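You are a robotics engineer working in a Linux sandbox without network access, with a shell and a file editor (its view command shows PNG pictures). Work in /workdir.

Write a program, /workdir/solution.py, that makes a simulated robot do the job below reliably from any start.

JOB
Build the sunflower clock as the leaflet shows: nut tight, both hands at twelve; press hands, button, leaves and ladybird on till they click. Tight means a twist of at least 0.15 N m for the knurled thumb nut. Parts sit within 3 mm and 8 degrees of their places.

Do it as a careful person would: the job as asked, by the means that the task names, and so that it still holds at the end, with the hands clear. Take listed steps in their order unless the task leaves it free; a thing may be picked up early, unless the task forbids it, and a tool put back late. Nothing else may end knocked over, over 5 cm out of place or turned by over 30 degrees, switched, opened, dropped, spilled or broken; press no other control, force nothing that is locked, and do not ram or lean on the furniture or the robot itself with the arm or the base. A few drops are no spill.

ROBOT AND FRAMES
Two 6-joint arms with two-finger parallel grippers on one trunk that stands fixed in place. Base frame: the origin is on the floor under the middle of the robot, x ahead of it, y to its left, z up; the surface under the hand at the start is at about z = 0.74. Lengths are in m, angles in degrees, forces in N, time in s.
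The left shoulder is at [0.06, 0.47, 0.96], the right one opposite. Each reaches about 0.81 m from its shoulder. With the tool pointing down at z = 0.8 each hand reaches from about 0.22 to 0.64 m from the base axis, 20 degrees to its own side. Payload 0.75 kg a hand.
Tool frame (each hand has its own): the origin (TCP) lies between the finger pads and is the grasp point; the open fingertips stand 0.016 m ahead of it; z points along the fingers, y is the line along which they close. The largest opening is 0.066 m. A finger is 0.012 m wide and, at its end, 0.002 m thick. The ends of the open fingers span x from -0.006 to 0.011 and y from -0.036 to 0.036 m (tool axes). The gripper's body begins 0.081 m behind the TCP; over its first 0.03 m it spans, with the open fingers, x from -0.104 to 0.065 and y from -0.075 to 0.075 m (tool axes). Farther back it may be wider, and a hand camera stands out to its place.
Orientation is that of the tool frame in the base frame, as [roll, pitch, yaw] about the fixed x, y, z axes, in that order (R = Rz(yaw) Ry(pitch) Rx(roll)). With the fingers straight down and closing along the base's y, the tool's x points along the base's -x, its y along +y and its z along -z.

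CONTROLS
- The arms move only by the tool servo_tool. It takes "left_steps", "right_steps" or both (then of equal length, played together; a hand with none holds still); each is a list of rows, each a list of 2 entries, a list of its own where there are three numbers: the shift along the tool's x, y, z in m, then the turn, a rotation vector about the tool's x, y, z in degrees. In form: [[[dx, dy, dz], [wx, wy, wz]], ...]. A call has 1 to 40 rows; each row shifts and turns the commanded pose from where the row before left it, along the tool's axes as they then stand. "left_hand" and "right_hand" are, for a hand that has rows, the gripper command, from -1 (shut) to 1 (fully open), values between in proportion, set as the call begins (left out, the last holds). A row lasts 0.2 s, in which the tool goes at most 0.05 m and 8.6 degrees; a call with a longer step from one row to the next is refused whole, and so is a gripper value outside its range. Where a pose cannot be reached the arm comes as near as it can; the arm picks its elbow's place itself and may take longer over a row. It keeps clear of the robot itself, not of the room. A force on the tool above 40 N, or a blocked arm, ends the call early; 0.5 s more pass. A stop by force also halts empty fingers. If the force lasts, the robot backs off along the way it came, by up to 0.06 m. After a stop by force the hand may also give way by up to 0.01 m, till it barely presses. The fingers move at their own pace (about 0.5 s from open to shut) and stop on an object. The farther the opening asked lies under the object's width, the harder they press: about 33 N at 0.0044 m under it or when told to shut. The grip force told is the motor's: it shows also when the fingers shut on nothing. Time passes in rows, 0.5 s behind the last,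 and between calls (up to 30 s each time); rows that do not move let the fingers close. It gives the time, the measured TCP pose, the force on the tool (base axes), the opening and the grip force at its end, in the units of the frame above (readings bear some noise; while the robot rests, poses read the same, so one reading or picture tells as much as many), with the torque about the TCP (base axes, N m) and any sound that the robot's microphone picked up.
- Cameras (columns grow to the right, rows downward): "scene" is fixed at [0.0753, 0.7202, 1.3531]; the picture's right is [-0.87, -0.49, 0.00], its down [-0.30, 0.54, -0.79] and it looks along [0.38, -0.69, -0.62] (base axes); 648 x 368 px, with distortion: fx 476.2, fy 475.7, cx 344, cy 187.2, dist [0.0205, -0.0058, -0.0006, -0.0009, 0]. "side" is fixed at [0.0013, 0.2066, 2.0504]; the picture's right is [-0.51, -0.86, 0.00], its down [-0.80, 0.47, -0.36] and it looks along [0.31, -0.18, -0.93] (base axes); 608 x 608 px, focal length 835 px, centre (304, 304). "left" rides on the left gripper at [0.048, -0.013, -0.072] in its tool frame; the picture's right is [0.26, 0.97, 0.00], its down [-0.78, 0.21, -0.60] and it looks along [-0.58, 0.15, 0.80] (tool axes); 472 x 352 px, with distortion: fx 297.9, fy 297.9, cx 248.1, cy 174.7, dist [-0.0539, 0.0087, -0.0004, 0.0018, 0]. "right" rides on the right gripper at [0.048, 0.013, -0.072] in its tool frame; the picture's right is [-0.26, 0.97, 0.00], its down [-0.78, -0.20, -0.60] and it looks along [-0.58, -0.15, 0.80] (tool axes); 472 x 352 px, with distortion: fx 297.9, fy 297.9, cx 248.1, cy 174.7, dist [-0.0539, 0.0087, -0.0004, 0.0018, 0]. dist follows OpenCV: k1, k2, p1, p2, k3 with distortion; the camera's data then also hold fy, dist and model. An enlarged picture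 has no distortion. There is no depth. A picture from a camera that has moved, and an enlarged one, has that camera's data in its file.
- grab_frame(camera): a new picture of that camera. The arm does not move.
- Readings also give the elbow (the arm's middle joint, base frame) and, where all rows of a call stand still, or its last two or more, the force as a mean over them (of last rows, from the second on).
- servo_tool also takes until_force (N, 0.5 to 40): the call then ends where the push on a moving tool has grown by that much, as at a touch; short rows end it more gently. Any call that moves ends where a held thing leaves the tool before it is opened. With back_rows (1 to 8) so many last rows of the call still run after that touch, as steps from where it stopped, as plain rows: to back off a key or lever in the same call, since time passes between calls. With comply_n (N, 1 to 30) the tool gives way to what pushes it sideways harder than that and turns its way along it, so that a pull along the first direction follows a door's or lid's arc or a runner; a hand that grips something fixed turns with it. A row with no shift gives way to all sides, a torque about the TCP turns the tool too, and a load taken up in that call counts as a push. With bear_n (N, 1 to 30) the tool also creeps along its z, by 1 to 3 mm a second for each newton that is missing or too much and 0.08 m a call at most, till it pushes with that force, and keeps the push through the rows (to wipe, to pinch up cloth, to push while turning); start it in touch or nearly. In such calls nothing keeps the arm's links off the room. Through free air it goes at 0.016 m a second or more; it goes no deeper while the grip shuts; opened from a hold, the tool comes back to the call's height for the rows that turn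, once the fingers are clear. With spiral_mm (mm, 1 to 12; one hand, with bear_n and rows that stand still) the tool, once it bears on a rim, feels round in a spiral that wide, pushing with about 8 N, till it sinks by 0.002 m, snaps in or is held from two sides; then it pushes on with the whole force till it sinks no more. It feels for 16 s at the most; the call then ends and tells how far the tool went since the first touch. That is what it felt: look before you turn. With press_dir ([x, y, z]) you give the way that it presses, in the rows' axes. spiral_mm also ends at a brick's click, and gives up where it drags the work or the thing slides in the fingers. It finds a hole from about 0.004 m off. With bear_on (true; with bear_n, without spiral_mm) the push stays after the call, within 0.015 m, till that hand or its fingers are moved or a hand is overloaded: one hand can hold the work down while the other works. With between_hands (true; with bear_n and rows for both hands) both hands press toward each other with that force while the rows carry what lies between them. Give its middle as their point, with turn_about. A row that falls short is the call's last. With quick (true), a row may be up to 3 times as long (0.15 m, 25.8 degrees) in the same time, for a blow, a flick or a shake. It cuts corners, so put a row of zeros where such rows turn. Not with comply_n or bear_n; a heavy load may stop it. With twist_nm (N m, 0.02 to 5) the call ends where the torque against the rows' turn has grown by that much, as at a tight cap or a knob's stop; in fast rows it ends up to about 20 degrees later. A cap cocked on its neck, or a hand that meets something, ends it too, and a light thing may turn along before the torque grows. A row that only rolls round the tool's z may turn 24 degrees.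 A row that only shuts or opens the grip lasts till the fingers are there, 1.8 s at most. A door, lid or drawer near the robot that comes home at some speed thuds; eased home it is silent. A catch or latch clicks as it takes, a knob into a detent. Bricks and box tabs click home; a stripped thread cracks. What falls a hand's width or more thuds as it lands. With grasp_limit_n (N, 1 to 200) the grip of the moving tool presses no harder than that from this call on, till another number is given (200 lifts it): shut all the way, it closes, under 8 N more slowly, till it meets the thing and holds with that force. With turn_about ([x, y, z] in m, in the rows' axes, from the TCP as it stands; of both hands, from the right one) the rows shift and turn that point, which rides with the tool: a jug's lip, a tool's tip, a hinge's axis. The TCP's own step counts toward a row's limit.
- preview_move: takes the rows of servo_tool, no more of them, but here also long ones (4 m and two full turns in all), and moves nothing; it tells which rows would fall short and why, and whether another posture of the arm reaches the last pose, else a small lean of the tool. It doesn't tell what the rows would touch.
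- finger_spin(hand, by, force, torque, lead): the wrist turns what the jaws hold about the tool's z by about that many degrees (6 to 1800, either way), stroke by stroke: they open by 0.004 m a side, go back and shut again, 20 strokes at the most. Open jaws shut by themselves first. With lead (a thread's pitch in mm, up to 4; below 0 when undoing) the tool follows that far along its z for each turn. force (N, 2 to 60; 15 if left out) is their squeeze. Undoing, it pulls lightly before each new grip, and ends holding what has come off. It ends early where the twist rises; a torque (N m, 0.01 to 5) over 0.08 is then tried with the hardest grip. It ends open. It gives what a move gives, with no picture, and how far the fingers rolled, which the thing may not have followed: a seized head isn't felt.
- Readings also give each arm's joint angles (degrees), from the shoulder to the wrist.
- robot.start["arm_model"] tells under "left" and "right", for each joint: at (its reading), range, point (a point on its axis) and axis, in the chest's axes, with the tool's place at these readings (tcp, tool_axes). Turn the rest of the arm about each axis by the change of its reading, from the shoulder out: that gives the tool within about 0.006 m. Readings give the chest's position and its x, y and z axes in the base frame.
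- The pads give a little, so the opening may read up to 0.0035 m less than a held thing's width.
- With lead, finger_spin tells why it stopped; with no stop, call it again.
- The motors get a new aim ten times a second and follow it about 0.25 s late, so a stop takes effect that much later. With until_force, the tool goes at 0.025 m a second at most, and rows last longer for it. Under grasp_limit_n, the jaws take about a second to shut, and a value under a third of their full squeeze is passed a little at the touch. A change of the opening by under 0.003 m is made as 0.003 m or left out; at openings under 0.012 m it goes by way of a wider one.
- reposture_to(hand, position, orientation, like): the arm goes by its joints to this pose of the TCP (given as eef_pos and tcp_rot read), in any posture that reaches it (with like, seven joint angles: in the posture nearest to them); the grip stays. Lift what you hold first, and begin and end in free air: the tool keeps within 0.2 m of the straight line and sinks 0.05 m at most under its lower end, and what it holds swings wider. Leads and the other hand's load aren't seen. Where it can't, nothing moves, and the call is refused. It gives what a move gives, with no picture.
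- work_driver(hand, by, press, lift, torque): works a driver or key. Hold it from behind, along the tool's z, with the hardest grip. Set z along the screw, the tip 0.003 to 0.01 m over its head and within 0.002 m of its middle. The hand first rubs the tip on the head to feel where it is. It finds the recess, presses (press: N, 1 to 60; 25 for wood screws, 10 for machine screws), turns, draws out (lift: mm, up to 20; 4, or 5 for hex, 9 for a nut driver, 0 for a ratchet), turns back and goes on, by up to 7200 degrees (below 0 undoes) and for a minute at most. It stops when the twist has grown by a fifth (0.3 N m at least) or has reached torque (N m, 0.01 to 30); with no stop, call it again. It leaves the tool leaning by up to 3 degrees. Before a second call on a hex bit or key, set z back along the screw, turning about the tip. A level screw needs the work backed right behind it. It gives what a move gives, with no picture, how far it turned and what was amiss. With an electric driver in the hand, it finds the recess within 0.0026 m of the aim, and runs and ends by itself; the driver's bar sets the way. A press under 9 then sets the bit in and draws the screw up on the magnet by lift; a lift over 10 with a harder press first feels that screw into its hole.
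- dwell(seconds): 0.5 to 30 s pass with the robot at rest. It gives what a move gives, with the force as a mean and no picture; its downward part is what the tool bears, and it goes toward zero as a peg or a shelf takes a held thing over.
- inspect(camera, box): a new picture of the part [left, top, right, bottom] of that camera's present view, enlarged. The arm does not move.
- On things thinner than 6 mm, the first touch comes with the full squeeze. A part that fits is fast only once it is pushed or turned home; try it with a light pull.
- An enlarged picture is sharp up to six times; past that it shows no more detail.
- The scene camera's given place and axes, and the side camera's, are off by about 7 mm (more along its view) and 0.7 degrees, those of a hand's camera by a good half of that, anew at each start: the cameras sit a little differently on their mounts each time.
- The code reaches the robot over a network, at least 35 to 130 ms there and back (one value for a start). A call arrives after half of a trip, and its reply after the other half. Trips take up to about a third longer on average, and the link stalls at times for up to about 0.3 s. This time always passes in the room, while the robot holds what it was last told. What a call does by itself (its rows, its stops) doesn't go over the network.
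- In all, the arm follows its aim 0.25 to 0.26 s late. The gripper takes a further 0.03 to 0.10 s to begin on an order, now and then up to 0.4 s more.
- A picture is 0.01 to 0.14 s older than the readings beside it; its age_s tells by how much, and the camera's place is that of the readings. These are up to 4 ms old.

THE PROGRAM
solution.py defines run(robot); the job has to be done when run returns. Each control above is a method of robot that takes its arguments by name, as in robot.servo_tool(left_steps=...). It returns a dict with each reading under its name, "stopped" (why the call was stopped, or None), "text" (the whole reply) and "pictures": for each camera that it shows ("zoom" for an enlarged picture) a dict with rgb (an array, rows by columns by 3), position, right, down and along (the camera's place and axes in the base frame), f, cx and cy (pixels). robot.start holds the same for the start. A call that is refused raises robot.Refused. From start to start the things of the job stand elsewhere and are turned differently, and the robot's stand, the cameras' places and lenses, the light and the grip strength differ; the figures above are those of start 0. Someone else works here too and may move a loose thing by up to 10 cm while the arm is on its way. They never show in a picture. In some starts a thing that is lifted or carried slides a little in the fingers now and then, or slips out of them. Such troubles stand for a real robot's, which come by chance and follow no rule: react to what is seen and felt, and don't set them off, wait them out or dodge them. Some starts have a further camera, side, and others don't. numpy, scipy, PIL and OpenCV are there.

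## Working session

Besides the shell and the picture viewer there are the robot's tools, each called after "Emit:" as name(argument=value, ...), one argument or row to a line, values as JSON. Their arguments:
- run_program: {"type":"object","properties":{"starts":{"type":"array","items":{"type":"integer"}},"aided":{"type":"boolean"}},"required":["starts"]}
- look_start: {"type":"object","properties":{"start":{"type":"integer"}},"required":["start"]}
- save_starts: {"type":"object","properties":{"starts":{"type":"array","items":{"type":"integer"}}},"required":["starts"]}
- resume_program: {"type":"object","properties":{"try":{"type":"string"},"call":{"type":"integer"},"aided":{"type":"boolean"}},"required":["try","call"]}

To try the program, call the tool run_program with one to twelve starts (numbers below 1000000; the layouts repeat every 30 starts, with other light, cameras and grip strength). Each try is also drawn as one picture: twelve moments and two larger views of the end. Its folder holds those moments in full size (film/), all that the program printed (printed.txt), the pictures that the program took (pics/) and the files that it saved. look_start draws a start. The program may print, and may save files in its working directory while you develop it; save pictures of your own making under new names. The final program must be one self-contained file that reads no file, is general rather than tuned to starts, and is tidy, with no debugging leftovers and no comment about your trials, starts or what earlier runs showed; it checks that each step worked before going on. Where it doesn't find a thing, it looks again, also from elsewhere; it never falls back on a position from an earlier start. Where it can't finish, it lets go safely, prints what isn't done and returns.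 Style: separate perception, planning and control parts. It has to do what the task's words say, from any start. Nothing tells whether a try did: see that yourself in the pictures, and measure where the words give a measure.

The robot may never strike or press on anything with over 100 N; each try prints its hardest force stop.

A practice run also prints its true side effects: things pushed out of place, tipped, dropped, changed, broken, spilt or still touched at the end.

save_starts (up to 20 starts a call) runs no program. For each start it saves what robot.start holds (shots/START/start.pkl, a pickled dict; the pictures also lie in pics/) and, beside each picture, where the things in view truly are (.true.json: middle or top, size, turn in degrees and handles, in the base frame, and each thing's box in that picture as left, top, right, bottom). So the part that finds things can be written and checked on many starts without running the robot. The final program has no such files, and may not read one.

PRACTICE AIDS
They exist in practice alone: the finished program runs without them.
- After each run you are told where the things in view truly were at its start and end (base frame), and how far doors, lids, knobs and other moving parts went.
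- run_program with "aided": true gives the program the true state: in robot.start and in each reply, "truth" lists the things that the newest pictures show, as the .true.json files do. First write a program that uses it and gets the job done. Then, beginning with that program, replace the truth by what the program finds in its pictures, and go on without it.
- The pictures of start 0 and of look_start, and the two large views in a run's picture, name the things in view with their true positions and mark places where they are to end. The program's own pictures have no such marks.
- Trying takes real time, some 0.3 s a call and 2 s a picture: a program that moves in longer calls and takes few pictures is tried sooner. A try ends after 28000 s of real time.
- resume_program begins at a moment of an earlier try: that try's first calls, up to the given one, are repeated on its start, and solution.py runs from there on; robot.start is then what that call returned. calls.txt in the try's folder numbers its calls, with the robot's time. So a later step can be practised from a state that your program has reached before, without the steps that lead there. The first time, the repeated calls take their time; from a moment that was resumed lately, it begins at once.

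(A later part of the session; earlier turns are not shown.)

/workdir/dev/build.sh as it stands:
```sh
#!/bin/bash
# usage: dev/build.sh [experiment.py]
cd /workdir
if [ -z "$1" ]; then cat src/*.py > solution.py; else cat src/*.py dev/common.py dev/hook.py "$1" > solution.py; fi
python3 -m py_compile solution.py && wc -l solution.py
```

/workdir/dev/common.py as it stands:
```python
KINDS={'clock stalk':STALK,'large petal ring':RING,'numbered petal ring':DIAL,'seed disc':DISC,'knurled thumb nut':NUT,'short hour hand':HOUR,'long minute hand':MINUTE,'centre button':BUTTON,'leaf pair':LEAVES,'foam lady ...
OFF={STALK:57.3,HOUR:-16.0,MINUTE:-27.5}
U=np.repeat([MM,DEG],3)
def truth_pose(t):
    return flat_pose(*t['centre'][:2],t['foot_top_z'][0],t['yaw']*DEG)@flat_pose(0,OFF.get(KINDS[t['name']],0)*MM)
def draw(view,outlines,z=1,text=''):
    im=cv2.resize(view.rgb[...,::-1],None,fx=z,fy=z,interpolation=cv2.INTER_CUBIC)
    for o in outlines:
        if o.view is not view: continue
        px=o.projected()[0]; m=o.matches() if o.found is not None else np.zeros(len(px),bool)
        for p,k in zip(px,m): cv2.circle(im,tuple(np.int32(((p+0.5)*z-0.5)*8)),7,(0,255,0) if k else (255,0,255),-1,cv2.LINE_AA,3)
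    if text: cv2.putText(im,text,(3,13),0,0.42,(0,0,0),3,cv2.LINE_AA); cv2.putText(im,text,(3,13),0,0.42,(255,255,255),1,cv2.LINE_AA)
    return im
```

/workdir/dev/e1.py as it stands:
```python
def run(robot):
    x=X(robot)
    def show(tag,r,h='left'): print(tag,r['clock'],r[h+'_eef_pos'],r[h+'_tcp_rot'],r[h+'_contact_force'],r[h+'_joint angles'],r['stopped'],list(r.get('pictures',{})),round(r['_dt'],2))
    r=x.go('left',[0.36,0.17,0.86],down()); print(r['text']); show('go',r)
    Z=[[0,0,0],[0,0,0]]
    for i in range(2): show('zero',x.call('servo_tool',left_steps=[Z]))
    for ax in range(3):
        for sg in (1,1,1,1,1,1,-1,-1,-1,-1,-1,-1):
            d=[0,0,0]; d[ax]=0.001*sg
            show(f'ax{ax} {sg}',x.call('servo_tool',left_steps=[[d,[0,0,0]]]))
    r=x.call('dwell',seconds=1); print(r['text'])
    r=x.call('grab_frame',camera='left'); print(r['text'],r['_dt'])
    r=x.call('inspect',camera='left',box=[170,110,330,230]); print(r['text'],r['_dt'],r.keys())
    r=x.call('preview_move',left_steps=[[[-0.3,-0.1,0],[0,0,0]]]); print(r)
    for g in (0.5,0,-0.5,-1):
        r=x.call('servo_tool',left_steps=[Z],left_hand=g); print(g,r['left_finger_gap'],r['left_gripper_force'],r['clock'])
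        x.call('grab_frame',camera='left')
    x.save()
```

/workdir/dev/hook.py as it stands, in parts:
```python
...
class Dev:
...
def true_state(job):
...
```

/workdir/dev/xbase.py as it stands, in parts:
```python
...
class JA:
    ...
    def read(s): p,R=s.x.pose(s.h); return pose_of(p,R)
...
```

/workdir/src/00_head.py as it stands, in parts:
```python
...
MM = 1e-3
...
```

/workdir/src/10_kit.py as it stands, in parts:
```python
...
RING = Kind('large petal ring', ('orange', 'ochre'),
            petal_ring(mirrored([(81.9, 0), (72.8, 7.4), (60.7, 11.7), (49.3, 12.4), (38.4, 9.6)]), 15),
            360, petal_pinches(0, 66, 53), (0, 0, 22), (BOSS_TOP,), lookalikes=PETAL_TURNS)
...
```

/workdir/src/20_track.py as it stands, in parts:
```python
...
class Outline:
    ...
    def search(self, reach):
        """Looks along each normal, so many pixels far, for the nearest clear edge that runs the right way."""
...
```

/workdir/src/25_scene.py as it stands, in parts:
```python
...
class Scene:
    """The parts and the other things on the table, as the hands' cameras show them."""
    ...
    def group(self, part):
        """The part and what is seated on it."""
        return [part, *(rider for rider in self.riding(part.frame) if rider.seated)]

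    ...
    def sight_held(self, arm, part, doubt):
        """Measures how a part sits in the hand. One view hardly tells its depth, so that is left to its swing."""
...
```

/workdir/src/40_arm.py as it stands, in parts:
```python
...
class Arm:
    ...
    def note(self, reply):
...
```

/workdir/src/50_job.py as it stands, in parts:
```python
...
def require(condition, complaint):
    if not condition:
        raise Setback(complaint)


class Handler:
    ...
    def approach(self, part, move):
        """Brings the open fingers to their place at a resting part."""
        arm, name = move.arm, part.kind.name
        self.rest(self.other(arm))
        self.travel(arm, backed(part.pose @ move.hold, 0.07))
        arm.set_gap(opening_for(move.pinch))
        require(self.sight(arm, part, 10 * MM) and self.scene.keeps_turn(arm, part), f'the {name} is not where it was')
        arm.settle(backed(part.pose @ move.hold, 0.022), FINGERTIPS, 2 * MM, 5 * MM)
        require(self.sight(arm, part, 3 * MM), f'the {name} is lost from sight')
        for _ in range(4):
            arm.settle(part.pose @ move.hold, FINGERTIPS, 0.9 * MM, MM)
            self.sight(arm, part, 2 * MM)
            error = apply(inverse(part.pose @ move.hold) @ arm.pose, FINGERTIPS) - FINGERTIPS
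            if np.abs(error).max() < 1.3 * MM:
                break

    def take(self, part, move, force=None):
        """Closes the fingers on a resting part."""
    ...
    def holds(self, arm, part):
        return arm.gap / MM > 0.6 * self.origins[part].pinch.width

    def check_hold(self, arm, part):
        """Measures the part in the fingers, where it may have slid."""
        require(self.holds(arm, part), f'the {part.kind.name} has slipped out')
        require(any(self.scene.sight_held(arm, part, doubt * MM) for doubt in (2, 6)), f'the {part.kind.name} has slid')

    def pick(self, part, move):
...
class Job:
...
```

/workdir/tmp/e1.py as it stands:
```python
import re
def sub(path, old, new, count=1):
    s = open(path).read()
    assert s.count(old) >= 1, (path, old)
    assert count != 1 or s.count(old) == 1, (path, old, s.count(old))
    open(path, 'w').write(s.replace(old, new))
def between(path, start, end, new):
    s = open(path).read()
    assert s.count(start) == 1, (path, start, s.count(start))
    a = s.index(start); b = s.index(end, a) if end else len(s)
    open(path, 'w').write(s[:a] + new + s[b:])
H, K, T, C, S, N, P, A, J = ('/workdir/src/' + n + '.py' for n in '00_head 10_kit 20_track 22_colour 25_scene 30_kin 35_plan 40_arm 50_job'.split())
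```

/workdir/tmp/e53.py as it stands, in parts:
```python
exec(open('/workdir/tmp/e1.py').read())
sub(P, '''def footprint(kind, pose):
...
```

```bash
cd /workdir; sed -n 640,700p runs/048_start3003/log.txt | cut -c1-190; ls runs/048_start3003/ov | awk -F_ '$1>=880 && $1<=920'
```

```text
[863]   . servo_ r 3  t 1062.50 F [-5.7, -7.2, 17.1]  M [-0.15, -0.24, -0.14] gap 35.70  
[864]   . servo_ r 3  t 1063.70 F [-3.1, -3.5, 18.4]  M [-0.19, -0.24, -0.09] gap 35.70  
[865]   . servo_ r 1  t 1064.50 F [-3.7, -5.2, 20.8]  M [-0.11, -0.3, -0.06] gap 35.70  
[866]   . servo_ r 1  t 1065.30 F [-5.0, -5.9, 21.8]  M [-0.17, -0.35, -0.09] gap 35.70  
[867]   . servo_ r 1  t 1066.10 F [-3.7, -4.4, 21.9]  M [-0.26, -0.29, -0.11] gap 35.70  
[868]   . servo_ r 1  t 1066.90 F [-5.0, -5.7, 22.4]  M [-0.12, -0.39, -0.08] gap 35.70  
[869]   . servo_ r 1  t 1067.70 F [-5.4, -6.9, 24.2]  M [-0.24, -0.39, -0.11] gap 35.70  
[870]   . servo_ r 1  t 1068.50 F [-4.2, -4.6, 24.9]  M [-0.27, -0.3, -0.1] gap 35.70  
[871]   . servo_ r 1  t 1069.30 F [-3.7, -4.7, 24.3]  M [-0.3, -0.33, -0.12] gap 35.70  
[872]   . servo_ r 1  t 1070.10 F [-4.4, -4.5, 24.9] [-3.83, -4.98, 24.13] M [-0.29, -0.33, -0.11] gap 35.70  
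[873]   . servo_ r 1  t 1070.90 F [-3.5, -4.7, 24.8] [-3.85, -5.04, 24.17] M [-0.31, -0.35, -0.11] gap 35.70  
[874]   . servo_ r 1  t 1071.70 F [-4.3, -4.0, 24.2]  M [-0.28, -0.29, -0.14] gap 35.70  
[874]    settled [1.7 2.4 4.8] 0.8
[876]   ~ sight_hour 0.86 tries 1
[877]   . servo_ r 1  t 1073.70 F [-4.4, -5.2, 24.9]  M [-0.27, -0.34, -0.12] gap 35.70  
[878]   . servo_ r 1  t 1074.50 F [-4.3, -5.8, 24.2] [-4.52, -4.88, 23.96] M [-0.25, -0.37, -0.15] gap 35.70  
[879]   . servo_ r 1  t 1075.30 F [-4.6, -4.4, 23.9]  M [-0.28, -0.37, -0.16] gap 35.70  
[880]   . servo_ r 1  t 1076.20 F [-3.9, -4.2, 24.9] [-4.49, -4.7, 24.08] M [-0.23, -0.36, -0.14] gap 35.70  
[881]   . servo_ r 1  t 1077.00 F [-4.2, -4.7, 24.3]  M [-0.27, -0.37, -0.09] gap 35.70  
[882]   . servo_ r 1  t 1077.80 F [-3.9, -4.8, 24.0]  M [-0.22, -0.38, -0.1] gap 35.70  
[883]   . servo_ r 1  t 1078.60 F [-4.2, -5.5, 24.7] [-4.82, -5.17, 23.48] M [-0.23, -0.38, -0.14] gap 35.70  
[884]   . servo_ r 1  t 1079.40 F [-3.2, -5.2, 23.5]  M [-0.25, -0.37, -0.09] gap 35.70  
[885]   . servo_ r 1  t 1080.20 F [-4.7, -4.7, 24.3] [-4.44, -4.81, 23.62] M [-0.26, -0.36, -0.09] gap 35.70  
[886]   . servo_ r 1  t 1081.00 F [-4.7, -4.9, 23.7]  M [-0.24, -0.41, -0.12] gap 35.70  
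[887]   . servo_ r 1  t 1081.80 F [-4.3, -4.6, 23.7] [-4.28, -4.79, 23.97] M [-0.27, -0.37, -0.11] gap 35.70  
[888]   . servo_ r 1  t 1082.50 F [-4.4, -4.1, 23.4] [-4.27, -4.62, 23.68] M [-0.26, -0.34, -0.1] gap 35.70  
[888]    settled [2.  3.2 4.7] 0.8
[890]   ~ sight_hour 0.87 tries 1
[891]   . servo_ r 1  t 1084.60 F [-4.2, -4.4, 23.9]  M [-0.26, -0.37, -0.09] gap 35.70  
[892]   . servo_ r 1  t 1085.40 F [-1.8, -0.4, 26.5]  M [-0.4, -0.34, -0.18] gap 35.70  
[893]   . servo_ r 1  t 1086.20 F [-1.5, -1.3, 29.1]  M [-0.37, -0.39, -0.28] gap 35.70  
[894]   . servo_ r 1  t 1087.00 F [-1.9, 1.2, 29.7]  M [-0.39, -0.37, -0.22] gap 35.70  
[895]   . servo_ r 2  t 1088.00 F [-4.3, -4.0, 28.0]  M [-0.28, -0.43, -0.14] gap 35.70  
[896]   . servo_ r 1  t 1088.80 F [-3.6, -1.7, 26.5]  M [-0.22, -0.41, -0.11] gap 35.70  
[897]   . servo_ r 1  t 1089.60 F [-3.6, -3.6, 26.8]  M [-0.33, -0.36, -0.16] gap 35.70  
[898]   . servo_ r 1  t 1090.40 F [-0.1, -0.2, 26.1]  M [-0.13, -0.52, -0.13] gap 35.90  
[899]   . servo_ r 3  t 1091.60 F [-2.6, -1.7, 25.8]  M [-0.39, -0.3, -0.13] gap 35.70  
[900]   . servo_ r 1  t 1092.40 F [2.0, 3.2, 25.9]  M [-0.26, -0.41, -0.04] gap 36.10  
[901]   . servo_ r 3  t 1093.60 F [-3.3, -2.5, 23.4]  M [-0.09, -0.44, -0.08] gap 35.90  
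[902]   . servo_ r 1  t 1094.40 F [-3.7, -2.8, 23.8]  M [-0.12, -0.4, -0.1] gap 35.90  
[902]    settled [2.3 3.2 4.7] 1.0
[904]   ~ sight_hour 0.86 tries 1
[905]   . servo_ r 1  t 1096.40 F [-3.0, -1.8, 26.8]  M [-0.33, -0.32, -0.12] gap 35.70  
[906]   . servo_ r 1  t 1097.20 F [1.8, 5.1, 25.1]  M [-0.36, -0.41, 0.07] gap 36.10  
[907]   . servo_ r 3  t 1098.40 F [-1.6, 0.2, 24.1]  M [-0.23, -0.39, -0.07] gap 35.90  
[908]   . servo_ r 1  t 1099.20 F [-0.7, 0.0, 24.2]  M [-0.22, -0.4, -0.07] gap 35.90  
[909]   . servo_ r 1  t 1100.00 F [-1.0, 0.0, 23.3] [-1.13, -0.1, 24.29] M [-0.2, -0.39, -0.08] gap 35.90  
[910]   . servo_ r 1  t 1100.80 F [-1.3, -0.8, 24.2]  M [-0.21, -0.41, -0.07] gap 35.90  
[911]   . servo_ r 1  t 1101.60 F [-2.0, -1.4, 23.8] [-1.1, 0.02, 24.23] M [-0.2, -0.39, -0.04] gap 35.90  
[912]   . servo_ r 1  t 1102.40 F [-1.2, -1.0, 23.6] [-0.78, -0.15, 24.21] M [-0.25, -0.39, -0.06] gap 35.90  
[913]   . servo_ r 1  t 1103.20 F [-1.0, -0.5, 25.0] [-1.02, -0.52, 24.35] M [-0.21, -0.38, -0.1] gap 35.90  
[914]   . servo_ r 1  t 1104.00 F [-1.5, -1.1, 24.6] [-0.8, -0.65, 23.87] M [-0.21, -0.39, -0.04] gap 35.90  
[915]   . servo_ r 1  t 1104.80 F [-0.5, -0.4, 24.7] [-0.81, -0.43, 24.25] M [-0.23, -0.42, -0.07] gap 35.90  
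[916]   . servo_ r 1  t 1105.50 F [-0.8, -0.6, 25.1] [-1.17, -0.49, 24.46] M [-0.23, -0.41, -0.06] gap 35.90  
[916]    settled [2.5 3.2 4.7] 1.1
[918]   ~ sight_hour 0.88 tries 1
[919]   . servo_ r 2 {'right_hand': -1.0, 'grasp_limit_n': 200} t 1108.00 F [3.4, -1.3, 21.8] [2.75, 0.12, 21.34] M [-0.12, -0.05, 0.01] gap 0.00  
[919] !! setback take the fingers have missed the hour hand
[920]    truth stalk [323.83  -2.35 740.  ] -165.00 tilt 0 mine [323.1    1.18 740.  ] -164.96
[920] >> let_go left
[921]   . servo_ l 2 {'left_hand': 0.49} t 1109.30 F [1.2, -0.4, -0.6] [0.58, 0.02, -0.33] M [0.03, -0.08, 0.01] gap 48.90  
0890_0116_sight_hour.jpg
0904_0117_sight_hour.jpg
0918_0118_sight_hour.jpg
```

```bash
cd /workdir; cat src/40_arm.py
```

```text
# =============================================================================
# Control: one arm with its hand and camera
# =============================================================================

def camera_pose(picture):
    return pose_of(picture['position'], nearest_rotation(np.c_[picture['right'], picture['down'], picture['along']]))


class Ear:
    """Tells by the sounds whether the part in work is clicked home: a snap says so, and a pop takes that back."""

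    def __init__(self):
        self.last_sound = None

    @property
    def clicked(self):
        return self.last_sound in ('snap', 'click')

    def listen(self, reply):
        heard = ' '.join(line for line in reply['text'].splitlines() if 'heard' in line)
        for sound in re.findall('snap|click|pop', heard):
            self.last_sound = sound

    def forget(self):
        self.last_sound = None


class Arm:
    """Moves one hand to true poses.

    Each joint's reading has a bias. With that known, the readings give the anchor of the frame `tool`; fits to the
    pictures correct the rest. The joints also stay behind their command, which is learned from the moves themselves.
    """
    PLAY = np.radians([0.11, 0.9, 0.33, 0.25, 0.25, 0.25])
    SAG = np.radians([0, 1.25, 0.25, 0, 0, 0])
    SPARE = np.radians([[1], [-1]])
    ROW_SHIFT, ROW_TURN, ROWS = 0.04, 7.5 * DEG, 40
    STILL = [[0, 0, 0], [0, 0, 0]]

    def __init__(self, robot, side, ear):
        start = robot.start
        self.robot, self.side, self.ear = robot, side, ear
        chest = pose_of(start['chest position'], nearest_rotation(np.array(start['chest axes']).T))
        self.kinematics = Kinematics(start['arm_model'][side], chest)
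        lens = start['pictures'][side]
        self.focal, self.centre = lens['f'], np.array([lens['cx'], lens['cy']])
        self.picture_size = np.array(lens['rgb'].shape[1::-1])
        self.joints = self.kinematics.zero
        self.tool = Frame(np.eye(4))
        self.reset(np.zeros(6))
        self.camera = Frame(inverse(self.read_pose(start)) @ camera_pose(lens), self.tool)
        self.fingers = {s: Body([finger_shape(s), finger_root(s)], Frame(np.eye(4), self.tool)) for s in (-1, 1)}
        self.bodies = [Body([PALM], self.tool), *self.fingers.values()]
        self.note(start)
        self.lead, self.slack = -self.SAG, self.PLAY
        self.command = self.joints + self.lead

    # -- readings -----------------------------------------------------------------------------------------------------

    def read_pose(self, reply):
        angles = reply[f'{self.side}_tcp_rot']
        return pose_of(reply[f'{self.side}_eef_pos'], Rotation.from_euler('xyz', angles, degrees=True).as_matrix())

    def note(self, reply):
        self.reply = reply
        self.ear.listen(reply)
        self.gap = reply[f'{self.side}_finger_gap']
        for side, finger in self.fingers.items():
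            finger.frame.local = flat_pose(0, side * self.gap / 2)
        coarse = np.radians(reply[f'{self.side}_joint angles'])[self.kinematics.real]
        self.joints = self.kinematics.solve(self.read_pose(reply), coarse)
        self.tool.local, self.tool.anchor = self.true_pose(self.joints), self.kinematics.pose(self.joints + self.bias)

    def reset(self, bias):
        """Sets the bias and drops the correction, which holds only near the posture in which it was measured."""
        self.bias = bias
        self.tool.local = self.tool.anchor = self.kinematics.pose(self.joints + bias)

    def correction(self):
        return self.tool.local @ inverse(self.tool.anchor)

    def true_pose(self, joints):
        return self.correction() @ self.kinematics.pose(joints + self.bias)

    def joints_for(self, pose, near=None):
        """The joint readings at which the tool truly has that pose, or comes nearest to it."""
        pose = inverse(self.correction()) @ pose
        near = self.kinematics.rough_posture(pose) if near is None else near + self.bias
        return self.kinematics.solve(pose, near, self.kinematics.limits + self.bias + self.SPARE) - self.bias

    def as_read(self, pose):
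        """About how the tool's pose reads when it truly is that one."""
        joints = self.kinematics.rough_posture(pose)
        return self.kinematics.pose(joints - self.bias) @ inverse(self.kinematics.pose(joints)) @ pose

    @property
    def pose(self):
        return self.tool.local

    def picture(self, points=None):
        """A picture, taken at rest, that is enlarged to the given points."""
        self.note(self.robot.dwell(seconds=0.5))
        full = self.picture_size
        corner, size = np.zeros(2), full
        if points is not None:
            local = apply(inverse(self.camera.world()), points)
            pixels = self.centre + self.focal * local[:, :2] / np.maximum(local[:, 2:], 0.01)
            low, high = np.clip([pixels.min(0), pixels.max(0)], 0, full)
            size = full * np.clip(((high - low) / full).max(), 1 / 6, 1)
            corner = np.clip((low + high - size) / 2, 0, full - size)
        box = [int(round(value)) for value in (*corner, *(corner + size))]
        return View(self.robot.inspect(camera=self.side, box=box)['pictures']['zoom'], self.camera)

    # -- moves --------------------------------------------------------------------------------------------------------

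    def rows(self, commands, pace=1.0):
        """The rows that take the command through these joint angles, rounded as the robot does, lest errors add up."""
        rows, pose = [], self.kinematics.pose(self.command)
        for command in commands:
            step = step_between(pose, self.kinematics.pose(command))
            count = max(norm(step[:3]) / self.ROW_SHIFT, norm(step[3:]) / self.ROW_TURN,
                        np.abs(command - self.command).max() / self.ROW_TURN) / pace
            for joints in np.linspace(self.command, command, int(count) + 2)[1:]:
                step = step_between(pose, self.kinematics.pose(joints))
                rows.append([step[:3].round(4).tolist(), np.degrees(step[3:]).round(2).tolist()])
                pose = nudge(pose, np.r_[rows[-1][0], np.radians(rows[-1][1])])
            self.command = command
        return rows

    def rebase(self, command):
        """Sets the command anew: rows go on from it, and the robot moves it when it presses or cannot reach."""
        pose, posture = self.kinematics.pose(command), np.array(self.reply[f'{self.side}_joint angles'], float)
        posture[self.kinematics.real] = np.degrees(command)
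        angles = Rotation.from_matrix(pose[:3, :3]).as_euler('xyz', degrees=True)
        with contextlib.suppress(self.robot.Refused):
            self.note(self.robot.reposture_to(hand=self.side, position=pose[:3, 3].tolist(),
                                              orientation=angles.tolist(), like=posture.tolist()))
        self.command = command

    def play(self, rows, **options):
        """Plays the rows; returns whether they all ran as given."""
        for first in range(0, len(rows), self.ROWS):
            self.note(self.robot.servo_tool(**{f'{self.side}_steps': rows[first:first + self.ROWS]}, **options))
            if self.reply['stopped']:
                self.command = self.joints
                return False
            if 'out of reach' in self.reply['text']:
                self.rebase(self.joints + self.lead)
                return False
        return True

    def follow(self, path, pace=1.0, free=True, **options):
        """Goes through these joint angles.

        A joint that is to move is commanded ahead by its slack; one that is not rests in the middle of it. In free
        air, what the joints fall short by is made up for next time.
        """
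        commands, before, ways = [], self.joints, np.zeros(6)
        for joints in path:
            moving = np.abs(joints - before) > 0.04 * DEG
            ways, before = np.where(moving, np.sign(joints - before), ways), np.where(moving, joints, before)
            commands.append(joints + self.lead + ways * self.slack)
        ran = self.play(self.rows(commands, pace), **options)
        if ran and free:
            short = np.clip(path[-1] - self.joints, -DEG, DEG)
            self.lead = np.clip(self.lead + self.SAG + 0.4 * short, -0.7 * DEG, 0.7 * DEG) - self.SAG
            self.slack = np.clip(self.slack + 0.12 * short * ways, 0.6 * self.PLAY, 1.5 * self.PLAY)
        return ran

    def line(self, pose, start=None):
        """The joint angles along the straight way to the pose."""
        path = [self.joints if start is None else start]
        origin = self.true_pose(path[0])
        step = step_between(origin, pose)
        for share in np.linspace(0, 1, int(norm(step[:3]) / 0.03) + 2)[1:]:
            path.append(self.joints_for(nudge(origin, step * share), path[-1]))
        return path[1:]

    def glide(self, pose, pace=1.0, free=True):
        return self.follow(self.line(pose), pace, free)

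    # -- fine moves of a point that is given in the tool's frame ------------------------------------------------------

    def levers(self, point):
        """How the point moves with each joint."""
        pose, jacobian = self.kinematics.forward(self.joints + self.bias)
        return jacobian[:3] + np.cross(jacobian[3:].T, pose[:3, :3] @ point).T

    def dip_way(self, point):
        """How the point moves for each metre that the shoulder alone lowers it."""
        lever = self.levers(point)[:, 1]
        return -lever / lever[2]

    def dip(self, point, depth, free=True):
        """Lowers the point by the shoulder alone, which leaves out the scatter of the other joints."""
        self.follow([self.joints - np.eye(6)[1] * depth / self.levers(point)[2, 1]], 0.06, free)

    def wrist_step(self, point, shift):
        """The step of the two wrist joints, which are the finest, that shifts the point sideways."""
        return np.r_[0, 0, 0, np.linalg.solve(self.levers(point)[:2, 3:5], shift[:2]), 0]

    def settle(self, goal, point, sideways, upward):
        """Brings the point to where the goal has it, within these tolerances, in as many moves as that takes."""
        for count in range(12):
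            miss = apply(goal, point) - apply(self.pose, point)
            askew = norm(turn_vector(inverse(goal) @ self.pose)) > (1.5 + 0.2 * count) * DEG
            if askew or norm(miss[:2]) > 4 * MM or abs(miss[2]) > 12 * MM:
                self.glide(goal, 0.25)
            elif abs(miss[2]) > upward:
                self.dip(point, -miss[2])
            elif norm(miss[:2]) > sideways:
                self.follow([self.joints + self.wrist_step(point, miss)])
            else:
                return
            if self.reply['stopped']:
                return

    def feel(self, point, shift, reach, sink):
        """Rubs the point to and fro in a star about a shifted middle, under the push of a dip, till it has sunk."""
        middle, floor = self.command + self.wrist_step(point, shift), apply(self.pose, point)[2] - sink
        for angle in np.array([0, 90, 45, 135]) * DEG:
            step = self.wrist_step(point, reach * heading(angle))
            step += np.sign(step) * self.slack
            self.play(self.rows([middle + share * step for share in (0, 1, 0, -1, 0)], 0.06))
            if self.reply['stopped'] or apply(self.pose, point)[2] < floor:
                return

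    # -- turning, pressing and gripping -------------------------------------------------------------------------------

    def roll_to(self, angle, **options):
        """Rolls the hand to that reading of the last joint, while the wrist keeps the fingertips' middle in place."""
        count = int(abs(angle - self.joints[5]) / (0.97 * self.ROW_TURN)) + 1
        middle, path = apply(self.pose, FINGERTIPS), np.linspace(self.joints, np.r_[self.joints[:5], angle], count + 1)
        steps = [self.wrist_step(FINGERTIPS, middle - apply(self.true_pose(joints), FINGERTIPS)) for joints in path]
        self.follow((path + steps)[1:], free=False, **options)

    def press(self, force):
        """Presses straight down with that force, and lets up again."""
        lower = self.joints_for(shifted(self.pose, -MM * UP), self.joints)
        way = unit(step_between(self.kinematics.pose(self.joints), self.kinematics.pose(lower))[:3])
        before = self.command
        self.play([self.STILL] * 15, bear_n=force, press_dir=way.tolist())
        self.rebase(before)

    def ease(self):
        """Stops pushing against what the hand touches."""
        self.follow([self.joints], free=False)

    def set_gap(self, gap):
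        self.play([self.STILL] * 2, **{f'{self.side}_hand': float(np.clip(2 * gap / FULL_OPENING - 1, -1, 1))})

    def grip(self, force=200):
        self.play([self.STILL] * 2, **{f'{self.side}_hand': -1.0}, grasp_limit_n=force)
```

```bash
cd /workdir; sed -n 618,642p runs/048_start3003/log.txt | cut -c1-190; ls runs/048_start3003/ov | awk -F_ '$1>=845 && $1<=880'; grep -n "take hour" runs/048_start3003/log.txt; python3 - <<'E'
import cv2, glob, numpy as np
fs=[f for f in sorted(glob.glob('runs/048_start3003/ov/*.jpg')) if 845<=int(f.split('/')[-1][:4])<=920]
ims=[cv2.resize(cv2.imread(f),(600,448)) for f in fs][-6:]
while len(ims)<6: ims.append(np.zeros_like(ims[0]))
cv2.imwrite('tmp/m.png',np.vstack([np.hstack(ims[:3]),np.hstack(ims[3:])]))
E
```

```text
[843]   . servo_ r 2 {'right_hand': 0.52} t 1035.60 F [0.9, 0.9, 0.9] [0.66, 0.65, 0.12] M [-0.08, 0.08, -0.03] gap 50.20  
[844]   . servo_ r 1  t 1036.40 F [-0.6, -0.6, -1.4]  M [0.02, -0.1, 0.01] gap 50.20  
[845]   . servo_ r 3  t 1037.60 F [0.4, 0.6, -2.5]  M [0.08, -0.07, 0.0] gap 50.20  
[845] >> let_go left
[846]   . servo_ l 2 {'left_hand': 0.18} t 1038.60 F [0.4, -0.5, -0.8] [-0.14, 0.08, 0.08] M [0.0, -0.03, -0.03] gap 39.10  
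[847]   . servo_ l 1  t 1039.40 F [1.9, -1.3, -4.1]  M [-0.11, -0.01, 0.02] gap 39.10  
[848]   . servo_ l 9  t 1041.80 F [0.7, -0.5, -2.2]  M [-0.08, 0.08, -0.03] gap 39.10  
[849]    truth stalk [323.83  -2.35 740.  ] -165.00 tilt 0 mine [323.1    1.18 740.  ] -164.96
[849]    truth thumb nut [ 0.71 -0.55 56.  ] 67.0 tilt 0 age 0 mine [ 0.  0. 56.] -56.8 0.0
[849] >> step hour hand
[849] >> place_stalk hour hand
[849] >> take hour hand right tilt 0 cost 0.8
[850]   . repost l 0 {'hand': 'left', 'position': [0.2889098265422385, 0.16923387746222207, 0.8899023536409687], 'orientation': [-179.87181034229184, 44.34964557341837, 108.5753099825816], '
[851]   . servo_ l 26  t 1048.60 F [0.4, 0.4, -2.6]  M [-0.02, -0.15, 0.02] gap 39.10  
[852]   . repost r 0 {'hand': 'right', 'position': [0.3255725456529945, -0.0007483411339294643, 0.8914919928936244], 'orientation': [-178.28419261668267, -1.1913751424811467, -21.77363315174
[853]   . servo_ r 18  t 1053.70 F [0.4, 0.4, 1.8]  M [-0.09, 0.1, -0.02] gap 50.20  
[854]   . servo_ r 2 {'right_hand': 0.09} t 1055.10 F [-0.2, 0.1, 1.9] [0.79, 0.61, 1.86] M [-0.08, 0.07, 0.0] gap 36.10  
[856]   ~ sight_hour 0.95 tries 1
[859]   . servo_ r 6  t 1059.30 F [0.8, 0.7, 1.5]  M [-0.07, 0.07, -0.05] gap 36.10  
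[860]   . servo_ r 1  t 1060.10 F [0.5, 0.9, -0.3]  M [-0.07, 0.08, -0.05] gap 36.10  
[860]    settled [-0.7  0.1 -4. ] 0.7
[862]   ~ sight_hour 0.88 tries 1
[863]   . servo_ r 3  t 1062.50 F [-5.7, -7.2, 17.1]  M [-0.15, -0.24, -0.14] gap 35.70  
[864]   . servo_ r 3  t 1063.70 F [-3.1, -3.5, 18.4]  M [-0.19, -0.24, -0.09] gap 35.70  
[865]   . servo_ r 1  t 1064.50 F [-3.7, -5.2, 20.8]  M [-0.11, -0.3, -0.06] gap 35.70  
0856_0113_sight_hour.jpg
0862_0114_sight_hour.jpg
0876_0115_sight_hour.jpg
629:[849] >> take hour hand right tilt 0 cost 0.8
731:[1019] >> take hour hand right tilt 0 cost 2.7
```

View /workdir/tmp/m.png

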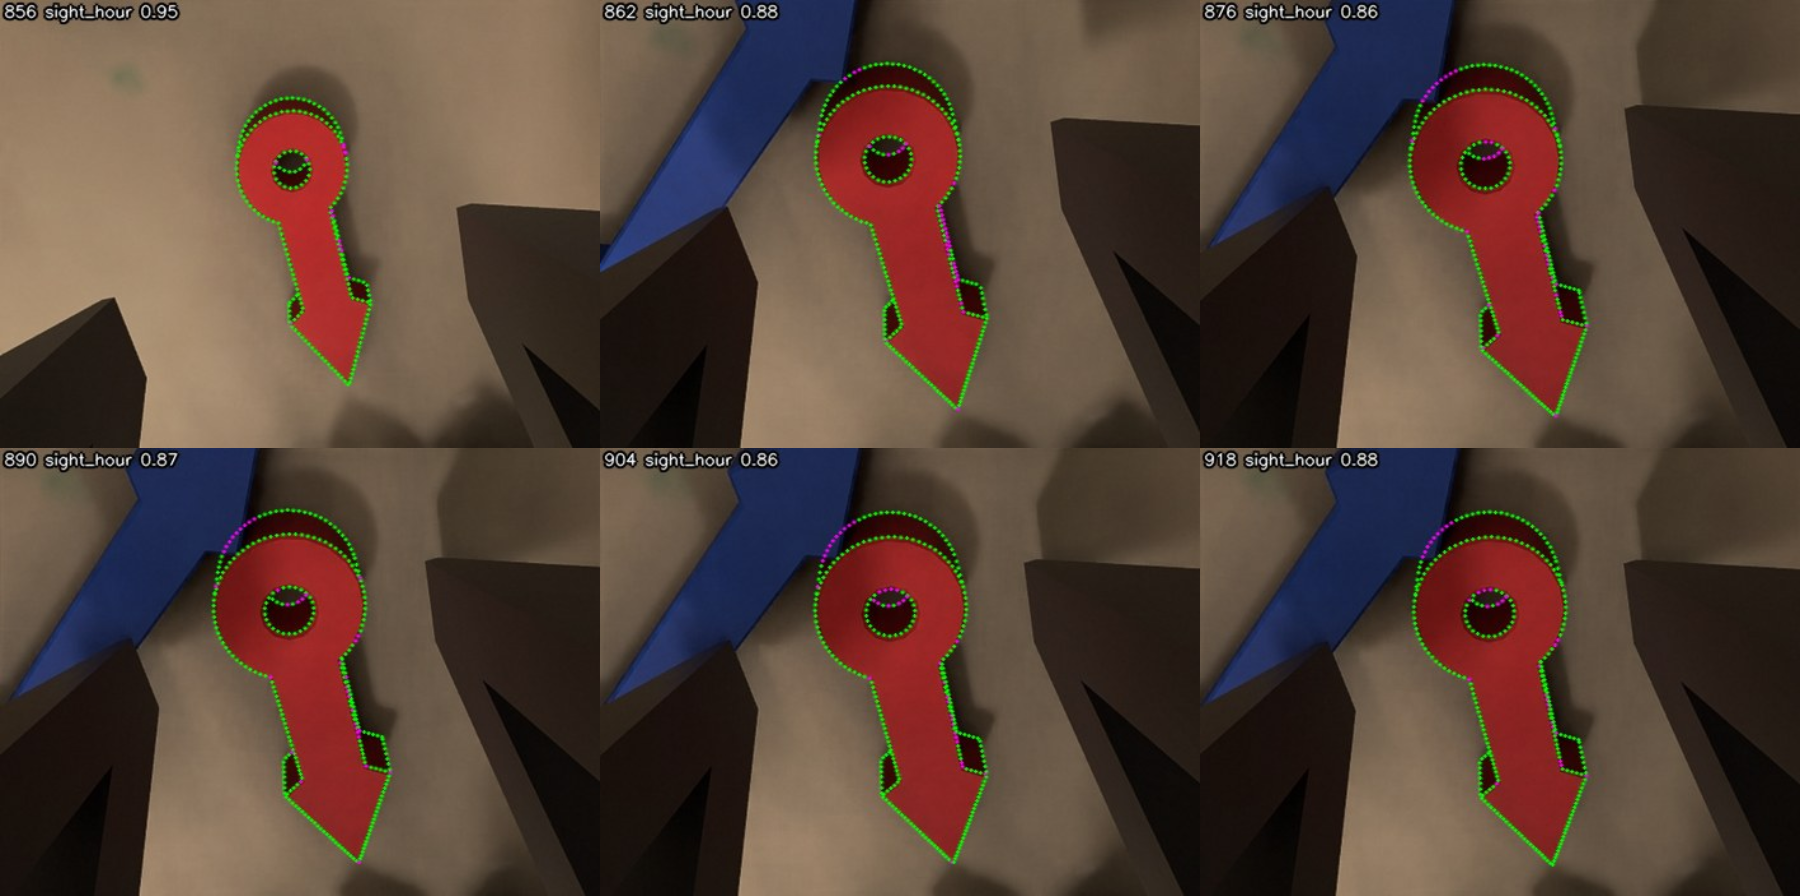

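```bash
cd /workdir; cat > tmp/f50.py <<'E'
import glob, re, numpy as np, sys
rows=[]
for f in sorted(glob.glob('runs/04[0-8]_*/log.txt')+glob.glob('runs/03[5-9]_*/log.txt')):
    ctx=None; Fs=[]
    for l in open(f):
        m=re.search(r'>> (\w+) ?(.*)',l)
        if m: ctx=(m.group(1),m.group(2)[:22])
        if 'grasp_limit_n' in l: ctx=('held','')
        m=re.search(r'servo_.* F \[([^\]]*)\]',l)
        if m: Fs.append(float(m.group(1).split(',')[2]))
        if 'sight' in l or 'watch' in l: Fs=[]
        m=re.search(r'\[(\d+)\]\s+settled \[([^\]]*)\]',l)
        if m and ctx and ctx[0] in('take','approach','push_from_above','drag') and Fs:
            v=[float(x) for x in m.group(2).split()]
            rows.append((f[5:19],m.group(1),ctx[1],v[2],max(Fs),Fs[-1],len(Fs))); Fs=[]
print(len(rows))
a=np.array([r[3:] for r in rows]); print(np.percentile(a[:,1],[50,90,99,99.9]))
for r in rows:
    if r[4]>12: print(r)
E
python3 tmp/f50.py | head -80
```

```text
3346
[ 1.7     2.4     3.5    20.2425]
('048_start3003/', '874', 'hour hand right tilt 0', 4.8, 24.9, 24.2, 12)
('048_start3003/', '888', 'hour hand right tilt 0', 4.7, 24.9, 23.4, 12)
('048_start3003/', '902', 'hour hand right tilt 0', 4.7, 29.7, 23.8, 12)
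('048_start3003/', '916', 'hour hand right tilt 0', 4.7, 26.8, 25.1, 12)
```

```bash
cd /workdir; sed -e "s/ctx\[0\] in('take','approach','push_from_above','drag')/ctx[0] not in('take','approach','push_from_above','drag')/" -e 's/ctx\[1\],v/ctx[0]+ctx[1],v/' tmp/f50.py > tmp/f51.py; python3 tmp/f51.py | head -70
```

```text
2791
[0.8  1.9  2.51 3.  ]
```

```bash
cd /workdir; python3 - <<'E'
import cv2, glob, numpy as np
def pick(s,a,b): return [f for f in sorted(glob.glob(f'runs/048_start{s}/ov/*.jpg')) if a<=int(f.split('/')[-1][:4])<=b]
fs=pick(3015,752,760)+pick(2019,251,263)
ims=[cv2.resize(cv2.imread(f),(472,352)) for f in fs][:8]
while len(ims)<8: ims.append(np.zeros_like(ims[0]))
cv2.imwrite('tmp/m.png',np.vstack([np.hstack(ims[:4]),np.hstack(ims[4:])]))
E
```

```text
(no output)
```

View /workdir/tmp/m.png

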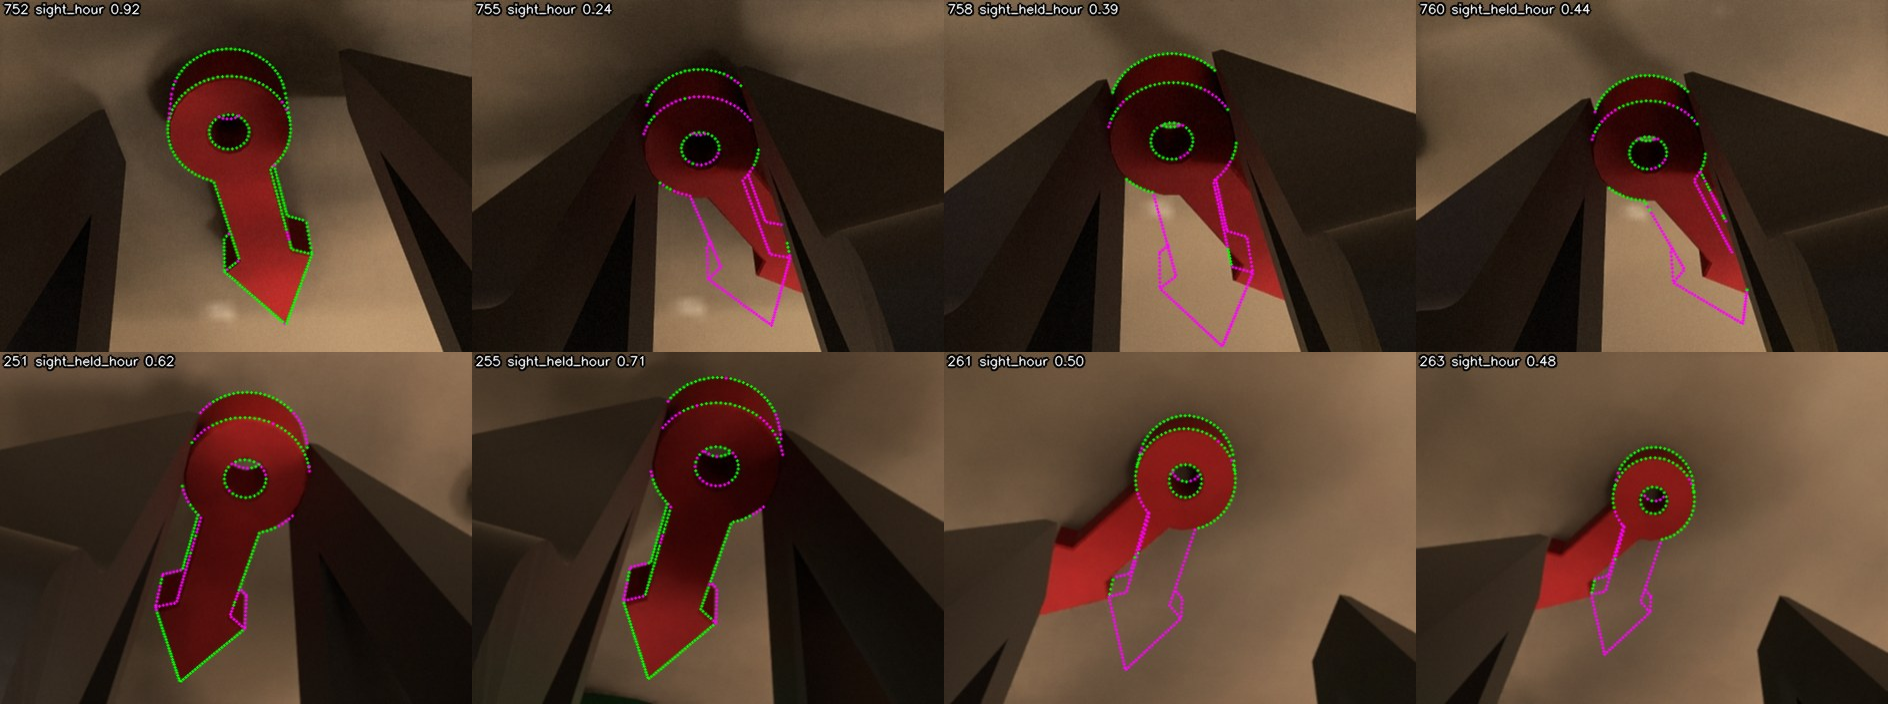

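```bash
cd /workdir; cat > tmp/e54.py <<'E'
exec(open('/workdir/tmp/e1.py').read())
sub(A, '''    def picture(self, points=None):''', '''    @property
    def bears(self):
        """Whether the hand rests on something, with more force than the joints' friction shows."""
        return self.reply[f'{self.side}_contact_force'][2] > 15

    def picture(self, points=None):''')
sub(A, '''            else:
                return
            if self.reply['stopped']:
                return
''', '''            else:
                return
            if self.reply['stopped'] or self.bears:
                return
''')
sub(J, '''            if np.abs(error).max() < 1.3 * MM:
                break
''', '''            if np.abs(error).max() < 1.3 * MM:
                break
            require(not arm.bears, f'something keeps the fingers from the {name}')
''')
sub(J, '''        require(self.holds(arm, part), f'the {part.kind.name} has slipped out')
        require(any(self.scene.sight_held(arm, part, doubt * MM) for doubt in (2, 6)), f'the {part.kind.name} has slid')
''', '''        seen = any(self.holds(arm, part) and self.scene.sight_held(arm, part, doubt * MM) for doubt in (2, 6))
        require(self.holds(arm, part), f'the {part.kind.name} has slipped out')
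        require(seen, f'the {part.kind.name} has slid')
''')
E
python3 tmp/e54.py
cat > dev/x6.py <<'E'
def experiment(robot):
    real = Scene.shows_newcomer; count = []
    def once(self, *a):
        count.append(1); found = real(self, *a); note('ALARM real', found)
        return found or len(count) == 1
    Scene.shows_newcomer = once
    Job.SETBACKS = 4
    Job.undone = lambda self: [] if self.scene.parts[RING].seated else [RING]
    job = Job(robot); job.run()
    Dev.current = None
    if Dev.truth: true_state(job)
E
dev/build.sh dev/x6.py; awk 'length>120' src/*.py
```

```text
2722 solution.py
```

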